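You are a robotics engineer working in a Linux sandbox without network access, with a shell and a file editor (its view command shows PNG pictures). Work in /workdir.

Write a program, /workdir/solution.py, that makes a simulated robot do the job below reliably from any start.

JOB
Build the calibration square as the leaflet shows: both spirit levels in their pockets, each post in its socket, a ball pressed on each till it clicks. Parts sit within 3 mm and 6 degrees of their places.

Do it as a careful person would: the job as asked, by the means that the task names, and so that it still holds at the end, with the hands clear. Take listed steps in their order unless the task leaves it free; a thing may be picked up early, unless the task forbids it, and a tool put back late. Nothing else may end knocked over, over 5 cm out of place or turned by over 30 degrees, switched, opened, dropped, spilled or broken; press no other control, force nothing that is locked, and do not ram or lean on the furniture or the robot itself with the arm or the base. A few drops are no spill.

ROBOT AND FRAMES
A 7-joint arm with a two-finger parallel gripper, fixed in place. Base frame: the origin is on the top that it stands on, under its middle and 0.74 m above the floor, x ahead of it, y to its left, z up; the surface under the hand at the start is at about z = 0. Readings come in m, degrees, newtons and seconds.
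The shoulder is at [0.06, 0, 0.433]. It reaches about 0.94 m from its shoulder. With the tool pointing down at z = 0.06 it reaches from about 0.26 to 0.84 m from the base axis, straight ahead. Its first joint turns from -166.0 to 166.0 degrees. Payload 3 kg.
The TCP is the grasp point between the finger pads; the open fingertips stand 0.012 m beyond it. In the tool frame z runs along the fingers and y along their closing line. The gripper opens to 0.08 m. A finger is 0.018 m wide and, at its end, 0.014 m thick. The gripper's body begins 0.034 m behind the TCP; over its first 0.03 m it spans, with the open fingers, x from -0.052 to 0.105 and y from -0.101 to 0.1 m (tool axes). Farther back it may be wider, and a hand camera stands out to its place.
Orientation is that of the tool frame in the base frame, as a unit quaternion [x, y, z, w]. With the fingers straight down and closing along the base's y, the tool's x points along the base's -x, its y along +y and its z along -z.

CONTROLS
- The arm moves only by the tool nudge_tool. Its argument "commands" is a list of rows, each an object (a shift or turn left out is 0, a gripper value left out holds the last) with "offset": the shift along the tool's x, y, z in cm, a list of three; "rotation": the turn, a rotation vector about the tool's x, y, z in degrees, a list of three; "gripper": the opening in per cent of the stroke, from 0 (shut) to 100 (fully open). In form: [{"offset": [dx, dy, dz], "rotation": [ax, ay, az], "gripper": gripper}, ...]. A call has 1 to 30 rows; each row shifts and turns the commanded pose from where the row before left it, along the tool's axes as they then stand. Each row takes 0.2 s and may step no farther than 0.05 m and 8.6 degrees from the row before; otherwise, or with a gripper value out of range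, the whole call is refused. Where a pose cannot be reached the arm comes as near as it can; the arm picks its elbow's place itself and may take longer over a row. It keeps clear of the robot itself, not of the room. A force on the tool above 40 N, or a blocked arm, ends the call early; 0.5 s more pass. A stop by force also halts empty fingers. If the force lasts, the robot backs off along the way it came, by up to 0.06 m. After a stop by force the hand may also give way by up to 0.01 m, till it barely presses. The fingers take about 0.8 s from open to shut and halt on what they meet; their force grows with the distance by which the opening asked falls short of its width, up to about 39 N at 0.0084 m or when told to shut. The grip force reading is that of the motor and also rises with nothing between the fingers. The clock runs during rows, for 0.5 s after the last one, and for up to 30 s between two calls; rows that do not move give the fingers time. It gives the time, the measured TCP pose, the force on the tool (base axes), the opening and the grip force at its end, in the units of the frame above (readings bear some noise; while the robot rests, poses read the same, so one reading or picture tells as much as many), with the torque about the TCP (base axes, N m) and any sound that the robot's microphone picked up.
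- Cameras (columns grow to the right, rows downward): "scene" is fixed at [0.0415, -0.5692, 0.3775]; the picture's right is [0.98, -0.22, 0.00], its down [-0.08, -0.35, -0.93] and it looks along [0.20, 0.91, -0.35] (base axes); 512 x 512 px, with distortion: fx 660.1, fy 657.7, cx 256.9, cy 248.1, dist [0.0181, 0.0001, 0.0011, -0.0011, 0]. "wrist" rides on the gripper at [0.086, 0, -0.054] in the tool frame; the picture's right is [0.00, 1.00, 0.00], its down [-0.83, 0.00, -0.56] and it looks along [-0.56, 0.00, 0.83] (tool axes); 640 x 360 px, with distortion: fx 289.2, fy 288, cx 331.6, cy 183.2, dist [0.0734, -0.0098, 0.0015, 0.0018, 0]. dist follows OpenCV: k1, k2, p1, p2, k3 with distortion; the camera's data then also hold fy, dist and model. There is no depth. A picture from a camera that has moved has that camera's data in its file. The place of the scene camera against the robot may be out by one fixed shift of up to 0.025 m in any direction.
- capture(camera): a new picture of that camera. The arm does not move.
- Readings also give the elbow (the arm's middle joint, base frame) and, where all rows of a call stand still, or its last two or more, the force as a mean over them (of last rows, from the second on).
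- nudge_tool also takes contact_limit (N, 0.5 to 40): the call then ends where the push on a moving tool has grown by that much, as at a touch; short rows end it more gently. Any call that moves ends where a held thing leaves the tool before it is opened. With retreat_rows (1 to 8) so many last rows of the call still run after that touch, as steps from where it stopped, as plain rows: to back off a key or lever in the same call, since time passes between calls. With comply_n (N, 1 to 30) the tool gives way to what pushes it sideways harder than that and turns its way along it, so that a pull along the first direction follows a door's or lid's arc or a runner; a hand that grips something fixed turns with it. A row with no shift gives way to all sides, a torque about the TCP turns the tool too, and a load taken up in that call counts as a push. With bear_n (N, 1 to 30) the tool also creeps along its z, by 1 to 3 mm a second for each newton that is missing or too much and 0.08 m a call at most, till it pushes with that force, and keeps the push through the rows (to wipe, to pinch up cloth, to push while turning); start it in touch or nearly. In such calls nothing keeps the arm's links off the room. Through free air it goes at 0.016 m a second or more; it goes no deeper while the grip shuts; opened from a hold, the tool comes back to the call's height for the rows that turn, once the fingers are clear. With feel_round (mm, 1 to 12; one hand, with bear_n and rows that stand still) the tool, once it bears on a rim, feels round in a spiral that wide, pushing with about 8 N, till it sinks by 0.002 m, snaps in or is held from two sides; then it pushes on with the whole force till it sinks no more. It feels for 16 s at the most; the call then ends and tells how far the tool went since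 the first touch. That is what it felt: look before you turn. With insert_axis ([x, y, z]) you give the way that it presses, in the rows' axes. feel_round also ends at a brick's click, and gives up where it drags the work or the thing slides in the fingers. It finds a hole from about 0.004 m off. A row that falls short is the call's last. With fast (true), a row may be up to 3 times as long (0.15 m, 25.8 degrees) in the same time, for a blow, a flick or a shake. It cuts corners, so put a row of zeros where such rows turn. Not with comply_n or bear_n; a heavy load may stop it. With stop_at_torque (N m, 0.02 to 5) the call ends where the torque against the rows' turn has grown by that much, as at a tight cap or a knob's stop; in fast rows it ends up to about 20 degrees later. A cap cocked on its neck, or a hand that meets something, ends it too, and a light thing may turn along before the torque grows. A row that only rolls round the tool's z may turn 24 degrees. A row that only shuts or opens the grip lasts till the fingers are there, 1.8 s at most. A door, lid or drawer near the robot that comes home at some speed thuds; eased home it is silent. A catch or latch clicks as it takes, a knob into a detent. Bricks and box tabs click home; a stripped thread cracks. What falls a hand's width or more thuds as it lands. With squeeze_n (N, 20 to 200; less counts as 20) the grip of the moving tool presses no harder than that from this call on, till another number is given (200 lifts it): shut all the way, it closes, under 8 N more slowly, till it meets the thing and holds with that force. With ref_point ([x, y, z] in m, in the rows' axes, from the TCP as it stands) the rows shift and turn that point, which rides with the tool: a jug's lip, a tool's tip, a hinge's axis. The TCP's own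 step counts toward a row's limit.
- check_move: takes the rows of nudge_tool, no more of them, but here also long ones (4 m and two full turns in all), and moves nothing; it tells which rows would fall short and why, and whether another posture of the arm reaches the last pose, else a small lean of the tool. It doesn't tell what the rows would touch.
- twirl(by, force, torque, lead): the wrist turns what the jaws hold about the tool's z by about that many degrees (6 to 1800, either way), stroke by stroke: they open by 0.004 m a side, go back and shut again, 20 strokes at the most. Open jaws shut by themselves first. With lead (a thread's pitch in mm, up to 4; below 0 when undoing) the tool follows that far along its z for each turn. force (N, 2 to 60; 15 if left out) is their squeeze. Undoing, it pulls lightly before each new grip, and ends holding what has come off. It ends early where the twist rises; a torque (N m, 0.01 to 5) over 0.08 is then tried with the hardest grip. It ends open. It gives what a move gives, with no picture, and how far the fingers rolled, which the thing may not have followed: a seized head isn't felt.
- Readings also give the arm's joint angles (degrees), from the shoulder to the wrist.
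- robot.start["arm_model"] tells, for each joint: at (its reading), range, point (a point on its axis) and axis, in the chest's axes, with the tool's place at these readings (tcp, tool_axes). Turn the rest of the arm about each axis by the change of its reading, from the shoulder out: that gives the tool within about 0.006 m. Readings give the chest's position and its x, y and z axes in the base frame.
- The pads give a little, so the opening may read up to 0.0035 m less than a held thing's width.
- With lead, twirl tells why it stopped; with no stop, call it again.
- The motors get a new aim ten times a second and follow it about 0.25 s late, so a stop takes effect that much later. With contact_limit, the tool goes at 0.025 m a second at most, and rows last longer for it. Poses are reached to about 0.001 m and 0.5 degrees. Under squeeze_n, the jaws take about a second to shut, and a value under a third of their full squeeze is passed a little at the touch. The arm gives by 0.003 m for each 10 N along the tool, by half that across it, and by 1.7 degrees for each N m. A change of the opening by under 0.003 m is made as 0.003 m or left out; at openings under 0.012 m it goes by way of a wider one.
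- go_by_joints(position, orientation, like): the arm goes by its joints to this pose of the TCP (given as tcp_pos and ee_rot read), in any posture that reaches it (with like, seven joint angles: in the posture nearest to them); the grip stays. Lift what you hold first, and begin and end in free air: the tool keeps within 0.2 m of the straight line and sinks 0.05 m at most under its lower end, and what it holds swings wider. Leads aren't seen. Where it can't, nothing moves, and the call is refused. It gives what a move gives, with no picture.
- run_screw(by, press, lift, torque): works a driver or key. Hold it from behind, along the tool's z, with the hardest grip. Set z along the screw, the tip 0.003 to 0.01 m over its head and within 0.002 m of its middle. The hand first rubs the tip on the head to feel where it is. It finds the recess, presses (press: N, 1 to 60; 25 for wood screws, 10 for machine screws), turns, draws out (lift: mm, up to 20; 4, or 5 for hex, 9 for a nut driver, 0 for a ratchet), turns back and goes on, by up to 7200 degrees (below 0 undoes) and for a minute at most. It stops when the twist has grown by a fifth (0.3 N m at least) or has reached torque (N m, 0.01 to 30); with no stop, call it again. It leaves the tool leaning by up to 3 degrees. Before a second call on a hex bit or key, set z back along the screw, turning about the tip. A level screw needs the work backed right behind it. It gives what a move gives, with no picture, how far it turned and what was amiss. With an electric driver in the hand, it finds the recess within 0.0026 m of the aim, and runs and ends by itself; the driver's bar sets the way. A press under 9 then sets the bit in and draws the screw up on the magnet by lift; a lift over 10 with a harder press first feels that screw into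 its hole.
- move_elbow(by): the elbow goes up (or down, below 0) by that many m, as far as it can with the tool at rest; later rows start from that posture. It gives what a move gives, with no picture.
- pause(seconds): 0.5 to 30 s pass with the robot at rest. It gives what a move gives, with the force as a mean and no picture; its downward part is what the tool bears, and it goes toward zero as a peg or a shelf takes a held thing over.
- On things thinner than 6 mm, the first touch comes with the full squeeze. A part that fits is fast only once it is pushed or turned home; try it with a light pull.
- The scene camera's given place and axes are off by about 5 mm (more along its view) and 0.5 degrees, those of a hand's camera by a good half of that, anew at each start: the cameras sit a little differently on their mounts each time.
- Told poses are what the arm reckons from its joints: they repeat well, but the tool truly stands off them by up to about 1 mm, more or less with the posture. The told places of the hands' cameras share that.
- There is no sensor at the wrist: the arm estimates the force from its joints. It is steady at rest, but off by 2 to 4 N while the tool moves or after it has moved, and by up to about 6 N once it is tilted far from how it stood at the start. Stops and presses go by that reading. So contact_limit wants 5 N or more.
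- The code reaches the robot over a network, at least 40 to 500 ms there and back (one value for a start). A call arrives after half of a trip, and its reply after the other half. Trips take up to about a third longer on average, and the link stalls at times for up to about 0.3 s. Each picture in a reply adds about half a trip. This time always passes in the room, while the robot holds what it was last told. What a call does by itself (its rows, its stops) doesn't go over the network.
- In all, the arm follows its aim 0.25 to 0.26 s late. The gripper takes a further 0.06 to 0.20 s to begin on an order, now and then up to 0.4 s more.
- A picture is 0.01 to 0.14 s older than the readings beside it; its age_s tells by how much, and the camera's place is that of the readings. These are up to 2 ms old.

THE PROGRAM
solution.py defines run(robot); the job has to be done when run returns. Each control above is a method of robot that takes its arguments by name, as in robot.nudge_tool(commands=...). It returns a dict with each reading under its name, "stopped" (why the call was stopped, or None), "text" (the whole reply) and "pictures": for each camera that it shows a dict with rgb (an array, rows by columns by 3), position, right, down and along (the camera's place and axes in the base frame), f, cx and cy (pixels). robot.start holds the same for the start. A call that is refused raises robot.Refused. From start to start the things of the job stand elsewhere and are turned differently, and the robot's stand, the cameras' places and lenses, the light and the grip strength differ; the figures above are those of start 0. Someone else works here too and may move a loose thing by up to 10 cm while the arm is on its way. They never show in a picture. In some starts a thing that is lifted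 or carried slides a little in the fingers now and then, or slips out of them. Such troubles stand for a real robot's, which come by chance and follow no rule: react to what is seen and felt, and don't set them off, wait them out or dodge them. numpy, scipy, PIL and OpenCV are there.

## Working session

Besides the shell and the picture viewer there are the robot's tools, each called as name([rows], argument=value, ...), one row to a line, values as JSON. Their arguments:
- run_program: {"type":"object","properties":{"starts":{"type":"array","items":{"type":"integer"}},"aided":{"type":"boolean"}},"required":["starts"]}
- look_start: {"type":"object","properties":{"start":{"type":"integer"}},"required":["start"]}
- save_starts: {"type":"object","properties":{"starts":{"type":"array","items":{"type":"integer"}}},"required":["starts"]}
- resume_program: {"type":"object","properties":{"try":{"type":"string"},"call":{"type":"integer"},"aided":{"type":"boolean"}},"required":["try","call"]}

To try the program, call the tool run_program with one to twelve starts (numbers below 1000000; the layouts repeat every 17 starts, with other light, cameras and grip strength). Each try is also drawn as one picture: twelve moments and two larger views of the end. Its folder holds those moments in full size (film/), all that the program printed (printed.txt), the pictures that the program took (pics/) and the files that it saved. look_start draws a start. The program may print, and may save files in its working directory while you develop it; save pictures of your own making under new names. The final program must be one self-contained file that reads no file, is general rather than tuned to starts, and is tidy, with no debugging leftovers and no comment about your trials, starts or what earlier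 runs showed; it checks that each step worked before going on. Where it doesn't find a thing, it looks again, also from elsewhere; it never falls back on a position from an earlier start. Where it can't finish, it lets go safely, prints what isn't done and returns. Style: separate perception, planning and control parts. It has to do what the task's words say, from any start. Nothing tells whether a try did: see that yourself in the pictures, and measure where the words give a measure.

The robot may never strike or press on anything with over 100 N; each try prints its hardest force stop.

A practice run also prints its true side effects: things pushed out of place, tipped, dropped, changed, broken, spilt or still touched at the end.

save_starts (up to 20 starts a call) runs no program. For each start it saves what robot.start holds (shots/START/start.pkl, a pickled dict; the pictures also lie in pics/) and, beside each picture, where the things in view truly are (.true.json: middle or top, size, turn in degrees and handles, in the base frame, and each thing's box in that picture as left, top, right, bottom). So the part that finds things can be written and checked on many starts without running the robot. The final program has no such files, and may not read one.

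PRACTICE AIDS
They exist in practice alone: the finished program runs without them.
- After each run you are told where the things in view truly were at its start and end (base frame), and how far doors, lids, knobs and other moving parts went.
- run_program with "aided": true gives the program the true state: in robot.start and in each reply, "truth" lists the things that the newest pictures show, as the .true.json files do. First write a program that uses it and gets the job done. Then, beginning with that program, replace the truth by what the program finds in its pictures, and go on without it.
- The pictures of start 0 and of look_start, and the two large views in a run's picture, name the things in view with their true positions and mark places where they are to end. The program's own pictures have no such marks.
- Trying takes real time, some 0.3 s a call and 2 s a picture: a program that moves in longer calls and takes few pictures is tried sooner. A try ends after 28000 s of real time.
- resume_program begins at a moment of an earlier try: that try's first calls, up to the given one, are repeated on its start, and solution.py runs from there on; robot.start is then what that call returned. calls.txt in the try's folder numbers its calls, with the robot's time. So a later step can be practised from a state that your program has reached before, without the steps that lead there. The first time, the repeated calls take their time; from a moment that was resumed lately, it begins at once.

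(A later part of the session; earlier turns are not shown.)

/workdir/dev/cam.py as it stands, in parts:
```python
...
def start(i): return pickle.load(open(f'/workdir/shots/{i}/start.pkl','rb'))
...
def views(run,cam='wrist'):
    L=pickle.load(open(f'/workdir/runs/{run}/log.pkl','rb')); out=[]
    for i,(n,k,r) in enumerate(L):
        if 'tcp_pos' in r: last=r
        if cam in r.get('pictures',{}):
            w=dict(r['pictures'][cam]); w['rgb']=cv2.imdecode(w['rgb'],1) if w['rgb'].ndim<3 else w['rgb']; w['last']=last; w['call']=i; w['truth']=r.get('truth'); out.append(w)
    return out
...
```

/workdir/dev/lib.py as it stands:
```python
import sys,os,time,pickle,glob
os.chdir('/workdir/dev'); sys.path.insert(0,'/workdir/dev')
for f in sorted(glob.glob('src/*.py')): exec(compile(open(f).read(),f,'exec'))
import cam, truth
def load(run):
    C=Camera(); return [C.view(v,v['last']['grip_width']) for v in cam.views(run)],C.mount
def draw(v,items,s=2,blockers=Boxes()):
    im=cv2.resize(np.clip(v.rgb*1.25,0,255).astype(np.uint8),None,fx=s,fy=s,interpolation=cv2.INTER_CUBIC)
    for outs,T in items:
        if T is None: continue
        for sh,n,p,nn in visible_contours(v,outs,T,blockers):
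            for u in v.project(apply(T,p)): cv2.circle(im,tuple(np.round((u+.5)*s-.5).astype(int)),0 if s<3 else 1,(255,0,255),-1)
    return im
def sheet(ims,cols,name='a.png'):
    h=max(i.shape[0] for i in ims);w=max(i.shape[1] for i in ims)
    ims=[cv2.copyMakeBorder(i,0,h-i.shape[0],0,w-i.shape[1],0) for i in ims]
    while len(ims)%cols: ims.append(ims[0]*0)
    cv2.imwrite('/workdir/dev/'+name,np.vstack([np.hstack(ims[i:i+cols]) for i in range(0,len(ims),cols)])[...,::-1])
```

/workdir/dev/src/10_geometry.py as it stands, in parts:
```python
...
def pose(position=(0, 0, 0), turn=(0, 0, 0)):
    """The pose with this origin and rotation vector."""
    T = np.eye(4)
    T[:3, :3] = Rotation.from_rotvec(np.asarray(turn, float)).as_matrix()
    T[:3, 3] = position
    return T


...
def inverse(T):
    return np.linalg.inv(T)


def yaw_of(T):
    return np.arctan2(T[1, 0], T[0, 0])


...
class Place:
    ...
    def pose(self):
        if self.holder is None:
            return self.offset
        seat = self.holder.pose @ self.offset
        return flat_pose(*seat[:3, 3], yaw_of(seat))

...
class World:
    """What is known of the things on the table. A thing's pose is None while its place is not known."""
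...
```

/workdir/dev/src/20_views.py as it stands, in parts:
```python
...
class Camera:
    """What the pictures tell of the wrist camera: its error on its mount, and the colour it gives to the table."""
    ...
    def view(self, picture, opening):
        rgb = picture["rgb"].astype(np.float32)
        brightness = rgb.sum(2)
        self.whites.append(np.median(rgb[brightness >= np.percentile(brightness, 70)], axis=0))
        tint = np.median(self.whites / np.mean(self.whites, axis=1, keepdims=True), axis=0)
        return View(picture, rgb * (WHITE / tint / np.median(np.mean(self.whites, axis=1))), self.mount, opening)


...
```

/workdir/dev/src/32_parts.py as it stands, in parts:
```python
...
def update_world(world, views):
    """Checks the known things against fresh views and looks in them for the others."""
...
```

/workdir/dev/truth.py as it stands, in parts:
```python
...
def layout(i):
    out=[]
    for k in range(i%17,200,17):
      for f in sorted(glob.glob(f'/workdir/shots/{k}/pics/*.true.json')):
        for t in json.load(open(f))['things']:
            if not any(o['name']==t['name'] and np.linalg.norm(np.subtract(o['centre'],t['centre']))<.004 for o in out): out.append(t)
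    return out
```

View /workdir/dev/a.png

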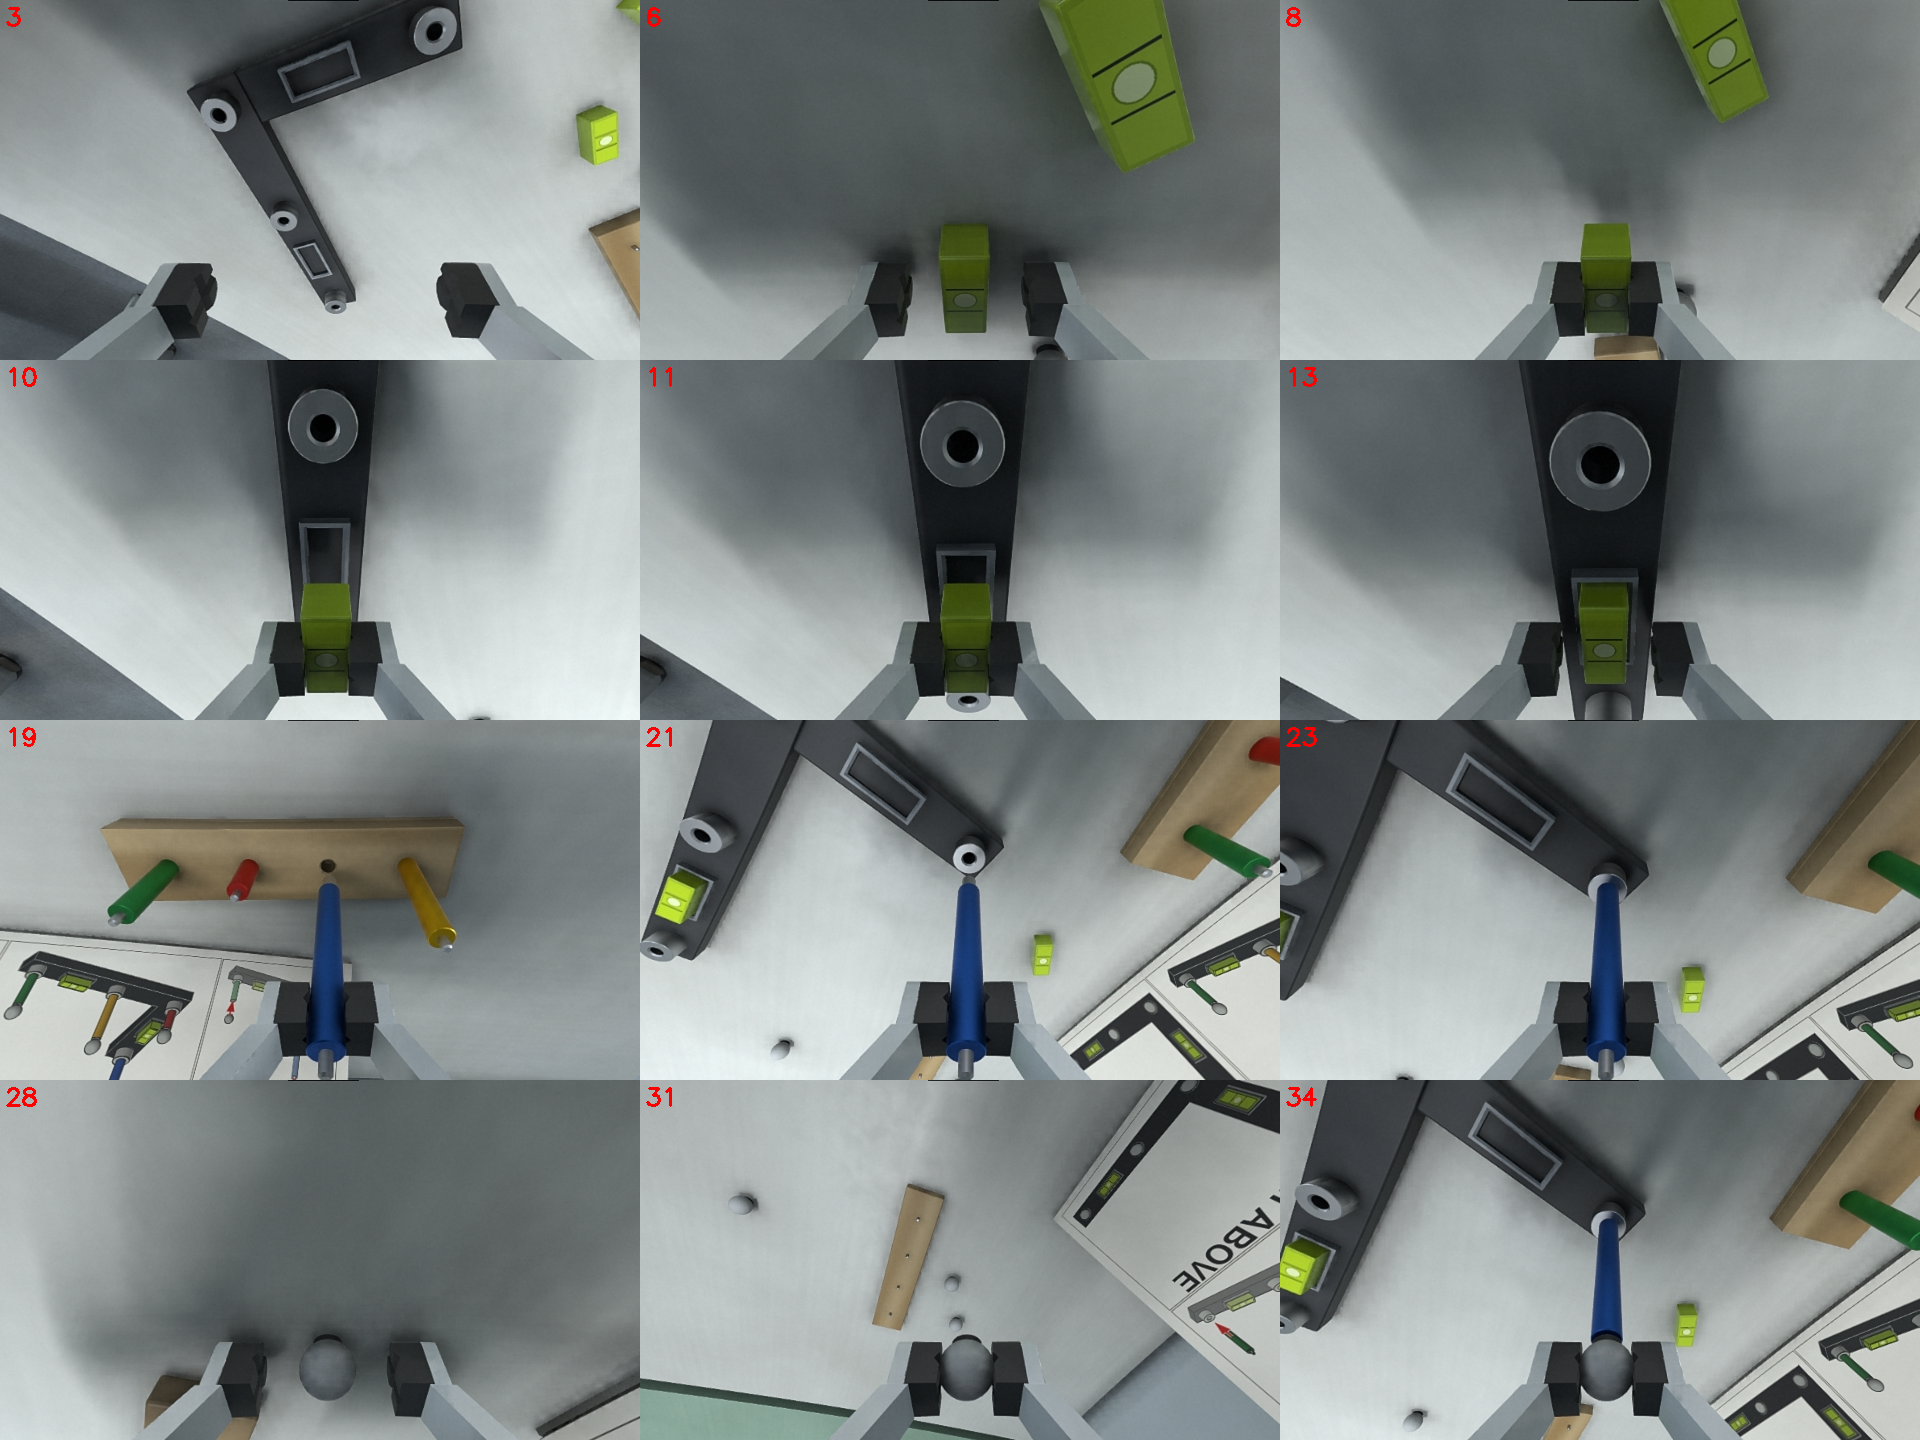

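```bash
cd /workdir/dev; cat > t4.py <<'E'
from lib import *
for i in range(0,34,3):
    s=cam.start(i); p=s['pictures']['wrist']; T=pose(s['tcp_pos'],Rotation.from_quat(s['ee_rot']).as_rotvec())
    v=Camera().view(p,.08); d=inverse(T)@v.tool
    print(i,(d[:3,3]*1000).round(2),np.degrees(Rotation.from_matrix(d[:3,:3]).as_rotvec()).round(2),round(p['f'],1))
for t in truth.layout(8): print(t['name'],t['centre'],t['size'],t['yaw'],t['tilt'])
V,m=load('009_start25'); W=World()
for n in (5,8,11,14): update_world(W,V[:n])
for t in W.things[:4]: print(t.name,t.pose[:3,3].round(4),np.degrees(yaw_of(t.pose)).round(1))
print(V[3].told, cam.views('009_start25')[3]['age_s'])
E
OMP_NUM_THREADS=1 python t4.py
```

```text
0 [-0.31  0.62  0.07] [-0.01 -0.02  0.04] 289.2
3 [0.2  0.53 0.29] [-0.02 -0.    0.01] 289.2
6 [ 0.69 -0.3   0.19] [-0.02  0.11 -0.19] 289.2
9 [-0.38 -0.45  0.08] [-0.01 -0.08  0.01] 289.2
12 [0.98 0.39 0.18] [-0.12 -0.01 -0.06] 289.2
15 [0.08 0.59 0.23] [ 0.03  0.09 -0.06] 289.2
18 [ 0.71 -0.43 -0.25] [ 0.   -0.1  -0.05] 289.2
21 [ 0.53 -0.96 -0.  ] [ 0.05 -0.07  0.07] 289.2
24 [ 0.59 -0.71 -0.1 ] [ 0.12 -0.01 -0.05] 289.2
27 [1.05 0.29 0.24] [ 0.03 -0.05 -0.14] 289.2
30 [ 0.72 -0.26 -0.23] [ 0.03 -0.09  0.08] 289.2
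33 [-0.65  0.49  0.21] [ 0.06 -0.06 -0.07] 289.2
calibration frame [0.473, -0.202, 0.016] [0.256, 0.171, 0.032] 101.0 0
spirit level [0.774, -0.258, 0.008] [0.04, 0.015, 0.015] -10.0 0
spirit level [0.825, -0.341, 0.008] [0.04, 0.015, 0.015] 156.0 0
red post [0.246, -0.21, 0.032] [0.012, 0.012, 0.05] -22.0 0
yellow post [0.153, -0.173, 0.052] [0.012, 0.012, 0.09] -22.0 0
green post [0.292, -0.228, 0.042] [0.012, 0.012, 0.07] -22.0 0
blue post [0.199, -0.191, 0.062] [0.012, 0.012, 0.11] -22.0 0
marker ball [0.827, -0.275, 0.01] [0.019, 0.019, 0.02] -106.0 0
marker ball [0.822, -0.162, 0.01] [0.019, 0.019, 0.02] -101.0 0
marker ball [0.702, -0.051, 0.01] [0.019, 0.019, 0.02] 124.0 0
marker ball [0.707, -0.094, 0.022] [0.019, 0.019, 0.02] -121.0 0
leaflet [0.453, 0.154, 0.133] [0.42, 0.193, 0.265] -3.0 0
ball board [0.76, -0.1, 0.009] [0.21, 0.04, 0.017] 0.0 0
post board [0.223, -0.2, 0.01] [0.21, 0.05, 0.02] -22.0 0
frame [ 0.5613 -0.2967 -0.0001] 101.1
leaflet [0.4245 0.0602 0.    ] -3.2
post board [ 0.2232 -0.2007  0.0011] 158.3
ball board [ 0.7607 -0.0995  0.0031] 0.0
[[-0.9422 -0.2936 -0.1616  0.5325]
 [-0.3351  0.8215  0.4614  0.0829]
 [-0.0027  0.4889 -0.8723  0.4405]
 [ 0.      0.      0.      1.    ]] 0.097
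```

```bash
cd /workdir/dev; cat > t4.py <<'E'
from lib import *
for run in ('006_start12','009_start25'):
  for i,p in enumerate(cam.views(run)):
    s=p['last']; T=pose(s['tcp_pos'],Rotation.from_quat(s['ee_rot']).as_rotvec())
    v=Camera().view(p,.08); d=inverse(T)@v.tool
    if run[2]=='6' and i%2 or run[2]=='9' and i<9: print(i,(d[:3,3]*1000).round(1),((v.tool-T)[:3,3]*1000).round(1),np.degrees(Rotation.from_matrix(d[:3,:3]).as_rotvec()).round(2),T[:3,3].round(2),round(np.degrees(yaw_of(T))))
E
OMP_NUM_THREADS=1 python t4.py; cat ../runs/006_start12/printed.txt | grep -v want | cut -c1-150 | sed -n 1,60p
```

```text
1 [0.7 0.5 0.3] [-0.9  0.2 -0. ] [ 0.03  0.   -0.11] [0.35 0.13 0.19] -160
3 [ 0.7 -0.3 -0. ] [-0.7  0.3  0. ] [-0.09  0.   -0.07] [0.32 0.17 0.15] 140
5 [0.7 0.2 0.3] [-0.6  0.3 -0.3] [-0.14 -0.   -0.06] [0.45 0.31 0.04] 169
7 [ 0.5 -0.2 -0.1] [-0.6 -0.1  0.1] [-0.07 -0.06 -0.03] [0.45 0.31 0.02] 169
9 [0.8 0.1 0.2] [-0.8  0.3 -0.2] [-0.01  0.09 -0.09] [0.45 0.31 0.24] 169
11 [ 0.8  0.2 -0.1] [-0.7  0.4  0.1] [-0.05  0.06 -0.02] [0.41 0.07 0.05] 160
13 [1.2 0.1 0.5] [-1.   0.5 -0.5] [-0.07  0.05 -0.03] [0.41 0.07 0.04] 160
15 [ 0.2  0.8 -0.2] [-0.8 -0.2  0.2] [ 0.09 -0.11 -0.01] [0.15 0.38 0.16] -87
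17 [0.  0.3 0.1] [-0.3 -0.1 -0.1] [ 0.02 -0.16  0.05] [0.15 0.38 0.1 ] -87
19 [-0.2  0.6  0.2] [-0.6  0.1 -0.2] [ 0.09 -0.16  0.04] [0.15 0.38 0.13] -87
21 [0.7 0.6 0.1] [-0.8  0.3 -0.1] [-0.1   0.    0.08] [0.31 0.25 0.15] -160
23 [0.8 0.4 0. ] [-0.9  0.1 -0. ] [-0.08 -0.13 -0.03] [0.31 0.25 0.11] -160
25 [0.6 0.5 0.1] [-0.7  0.2 -0.1] [-0.04 -0.04 -0.02] [0.31 0.25 0.15] -160
27 [0.6 0.3 0.2] [-0.7  0.1 -0.2] [-0.04 -0.09 -0.06] [0.52 0.34 0.04] -160
29 [0.8 0.6 0.1] [-0.9  0.3 -0.1] [ 0.   -0.06  0.02] [0.52 0.33 0.01] -160
31 [ 0.5  0.4 -0. ] [-0.6  0.2  0. ] [-0.01 -0.13 -0.12] [0.52 0.33 0.24] -160
33 [ 0.7  0.5 -0. ] [-0.8  0.3  0. ] [-0.01 -0.03  0.02] [0.31 0.25 0.16] -160
35 [ 0.2  0.4 -0.2] [-0.4  0.3  0.2] [-0.1  -0.09  0.04] [0.31 0.25 0.14] -160
0 [ 0.9 -0.1 -0.2] [-0.9 -0.1  0.2] [ 0.01 -0.1  -0.05] [0.51 0.16 0.35] -180
1 [ 0.3 -0.9  0. ] [-1.  -0.1  0. ] [-0.1   0.04 -0.11] [0.51 0.16 0.38] 115
2 [ 0.8 -0.2  0.1] [-0.7 -0.5 -0.1] [-0.01 -0.05  0.11] [0.51 0.16 0.38] -160
3 [-0.1  0.6  0.4] [-0.6 -0.2 -0.4] [ 0.09  0.07 -0.  ] [0.51 0.16 0.38] -70
4 [-0.4  0.1 -0. ] [-0.3 -0.3 -0. ] [-0.03  0.02  0.05] [0.51 0.16 0.38] 20
5 [-0.2  0.8  0.6] [-0.7 -0.3 -0.6] [ 0.06  0.01 -0.01] [ 0.66 -0.29  0.38] -60
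6 [0.3 0.5 0.4] [-0.6 -0.1 -0.4] [ 0.05 -0.03 -0.04] [ 0.36 -0.3   0.38] -120
7 [-0.   0.6  0.1] [-0.5 -0.3 -0.1] [ 0.07  0.08 -0.  ] [ 0.66 -0.4   0.38] -60
8 [0.5 0.6 0. ] [-0.8 -0.1  0.1] [ 0.08 -0.08 -0.05] [ 0.46 -0.3   0.38] -120
 1.0 [0.1518, 0.374, 0.2919] [0.0, 1.0, -0.001, 0.0] F [0.8, 0.2, 0.1] w 0.08 0.0 []
at 22.5 [0.4517, 0.309, 0.0157] [0.095, 0.995, 0.002, -0.001] F [-0.2, 0.7, 1.5] w 0.0401 0.1 ['mean force: [0.14, 0.81, 1.44]']
shut 24.2 [0.4517, 0.3091, 0.0158] [0.095, 0.995, 0.002, -0.001] F [-0.2, 0.7, 1.5] w 0.0141 37.3 ['mean force: [-0.23, 0.69, 1.46]']
up 26.6 [0.4518, 0.3095, 0.0462] [0.094, 0.996, -0.001, -0.001] F [0.9, -0.1, -1.8] w 0.0141 36.9 []
over 34.7 [0.4097, 0.0701, 0.052] [0.177, 0.984, -0.002, 0.0] F [0.1, 0.7, 1.6] w 0.0141 36.7 ['mean force: [0.2, 0.63, 1.47]']
  down 36.0 [0.4099, 0.0705, 0.0492] [0.177, 0.984, -0.003, 0.0] F [0.1, 1.0, 1.7] w 0.0141 36.6 []
  down 36.9 [0.4102, 0.0705, 0.0473] [0.177, 0.984, -0.002, 0.0] F [-0.5, -0.4, 0.9] w 0.0141 36.7 []
  down 37.9 [0.4101, 0.0705, 0.0447] [0.177, 0.984, -0.002, 0.0] F [-0.1, 1.0, 2.6] w 0.0141 36.6 []
  down 38.8 [0.4101, 0.0702, 0.0418] [0.177, 0.984, -0.002, 0.0] F [0.7, 1.1, 1.0] w 0.0141 36.2 []
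  down 39.7 [0.4101, 0.0705, 0.0399] [0.177, 0.984, -0.002, 0.0] F [1.1, -0.1, 1.8] w 0.0141 37.1 []
  down 40.6 [0.4106, 0.0704, 0.0376] [0.177, 0.984, -0.002, 0.0] F [-0.1, 0.1, 2.8] w 0.0141 37.8 []
  down 41.5 [0.4105, 0.0703, 0.0374] [0.176, 0.984, -0.002, 0.0] F [-1.8, 0.0, 8.8] w 0.0141 37.1 []
  down 42.6 [0.4105, 0.0703, 0.0374] [0.177, 0.984, -0.002, 0.0] F [0.5, 0.3, 1.2] w 0.0141 36.7 ["stopped in row 1: the force on the tool changed by 
stopped in row 1: the force on the tool changed by as much as was asked; the commanded pose now lies on the row's line, as far along as the tool got
open 44.1 [0.4105, 0.0703, 0.0373] [0.177, 0.984, -0.002, 0.0] F [0.2, 0.3, 1.1] w 0.0321 0.0 ['mean force: [0.12, 0.27, 1.21]']
at 56.1 [0.1461, 0.3791, 0.1] [0.725, -0.688, 0.004, 0.0] F [-0.2, 0.1, 1.5] w 0.0401 0.1 ['mean force: [0.16, 0.17, 1.58]']
shut 57.7 [0.1461, 0.3791, 0.1001] [0.725, -0.688, 0.004, 0.0] F [-0.4, 0.2, 1.8] w 0.012 36.7 ['mean force: [-0.31, 0.15, 1.74]']
up 60.0 [0.1456, 0.3791, 0.1301] [0.725, -0.688, -0.001, 0.001] F [-0.3, 0.7, -1.7] w 0.012 36.8 []
over 67.4 [0.3069, 0.2511, 0.1316] [-0.175, 0.985, -0.001, 0.001] F [0.3, 1.0, 2.1] w 0.012 37.1 ['mean force: [0.51, 0.97, 1.81]']
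  down 68.8 [0.3073, 0.2523, 0.1294] [-0.175, 0.985, -0.001, 0.0] F [0.0, 0.2, 1.4] w 0.012 37.2 []
  down 69.7 [0.3076, 0.2518, 0.1265] [-0.175, 0.985, -0.001, 0.0] F [0.3, 0.4, 0.7] w 0.012 37.3 []
  down 70.7 [0.3078, 0.2519, 0.1247] [-0.175, 0.985, -0.001, 0.0] F [-0.7, 0.3, 0.6] w 0.012 36.5 []
  down 71.6 [0.3072, 0.2512, 0.1214] [-0.174, 0.985, -0.002, 0.0] F [-1.2, -0.3, 1.3] w 0.012 36.9 []
  down 72.6 [0.3071, 0.2513, 0.1191] [-0.174, 0.985, -0.001, 0.0] F [-0.1, -0.2, 1.5] w 0.012 36.6 []
  down 73.5 [0.3072, 0.2512, 0.1171] [-0.174, 0.985, -0.001, 0.0] F [0.7, 0.8, 0.8] w 0.012 36.6 []
  down 74.4 [0.3073, 0.2513, 0.1139] [-0.174, 0.985, -0.001, 0.0] F [0.3, 0.2, 2.2] w 0.012 36.7 []
  down 75.3 [0.3072, 0.2514, 0.1122] [-0.174, 0.985, -0.001, 0.0] F [0.1, 0.3, 1.0] w 0.012 37.1 []
  down 76.5 [0.3073, 0.2515, 0.1122] [-0.174, 0.985, -0.001, 0.0] F [0.5, -1.4, 1.8] w 0.012 37.1 ["stopped in row 1: the force on the tool changed by
stopped in row 1: the force on the tool changed by as much as was asked; the commanded pose now lies on the row's line, as far along as the tool got
open 77.9 [0.3071, 0.2514, 0.1121] [-0.174, 0.985, -0.001, 0.0] F [1.0, 0.2, 0.6] w 0.0319 0.2 ['mean force: [1.07, 0.25, 0.79]']
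at 89.2 [0.5196, 0.3348, 0.0148] [-0.175, 0.985, 0.001, -0.002] F [-0.3, 0.6, 1.3] w 0.0441 0.1 ['mean force: [-0.07, 0.68, 1.35]']
shut 90.9 [0.5195, 0.3348, 0.0148] [-0.175, 0.985, 0.001, -0.002] F [-0.4, 0.6, 1.4] w 0.0175 37.5 ['mean force: [-0.36, 0.61, 1.37]']
up 93.4 [0.5182, 0.3352, 0.0447] [-0.175, 0.985, 0.001, -0.002] F [0.4, -0.1, -1.0] w 0.0175 37.1 []
over 101.0 [0.3078, 0.2508, 0.1583] [-0.174, 0.985, -0.002, 0.002] F [0.5, 0.6, 1.5] w 0.0173 37.7 ['mean force: [0.53, 0.56, 1.31]']
  down 102.3 [0.3083, 0.2515, 0.1555] [-0.174, 0.985, -0.003, 0.002] F [1.1, 0.1, 1.2] w 0.0173 36.8 []
  down 103.2 [0.3081, 0.2515, 0.1536] [-0.174, 0.985, -0.002, 0.002] F [-0.8, 0.9, 1.7] w 0.0173 37.0 []
  down 104.1 [0.308, 0.2513, 0.1508] [-0.174, 0.985, -0.002, 0.002] F [0.2, 1.2, 1.9] w 0.0173 36.8 []
  down 105.0 [0.3081, 0.2512, 0.1481] [-0.174, 0.985, -0.002, 0.002] F [0.4, 0.0, 1.1] w 0.0173 36.4 []
  down 105.9 [0.3083, 0.2513, 0.1461] [-0.174, 0.985, -0.002, 0.002] F [0.5, 0.2, 1.7] w 0.0173 37.2 []
  down 106.9 [0.3081, 0.2513, 0.1435] [-0.174, 0.985, -0.002, 0.002] F [0.8, 0.5, 1.9] w 0.0173 36.8 []
  down 107.8 [0.3083, 0.2514, 0.1406] [-0.174, 0.985, -0.002, 0.002] F [0.0, 0.5, 2.7] w 0.0173 37.0 []
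  down 108.7 [0.3081, 0.2515, 0.1389] [-0.174, 0.985, -0.002, 0.002] F [-0.2, 0.4, 2.3] w 0.0173 36.7 []
  down 109.7 [0.3087, 0.2515, 0.138] [-0.174, 0.985, -0.002, 0.002] F [-1.0, 0.3, 6.3] w 0.0173 36.8 []
  down 110.9 [0.3088, 0.2518, 0.1382] [-0.174, 0.985, -0.002, 0.001] F [0.7, 1.4, 0.5] w 0.0173 37.2 ["stopped in row 1: the force on the tool changed
stopped in row 1: the force on the tool changed by as much as was asked; the commanded pose now lies on the row's line, as far along as the tool got
  press 112.1 [0.3087, 0.2511, 0.1381] [-0.174, 0.985, -0.002, 0.002] F [0.2, 0.8, 6.6] w 0.0173 37.4 []
  press 113.0 [0.3086, 0.2519, 0.1379] [-0.174, 0.985, -0.002, 0.003] F [0.1, -0.2, 11.9] w 0.0173 37.7 []
  press 114.0 [0.3086, 0.2518, 0.1368] [-0.174, 0.985, -0.001, 0.003] F [-1.0, -0.1, 16.2] w 0.0173 37.2 ['heard: snap']
open 115.6 [0.3085, 0.2517, 0.1367] [-0.174, 0.985, -0.003, 0.001] F [-0.3, 1.0, 1.2] w 0.0403 0.1 ['mean force: [-0.4, 1.0, 1.35]']
```

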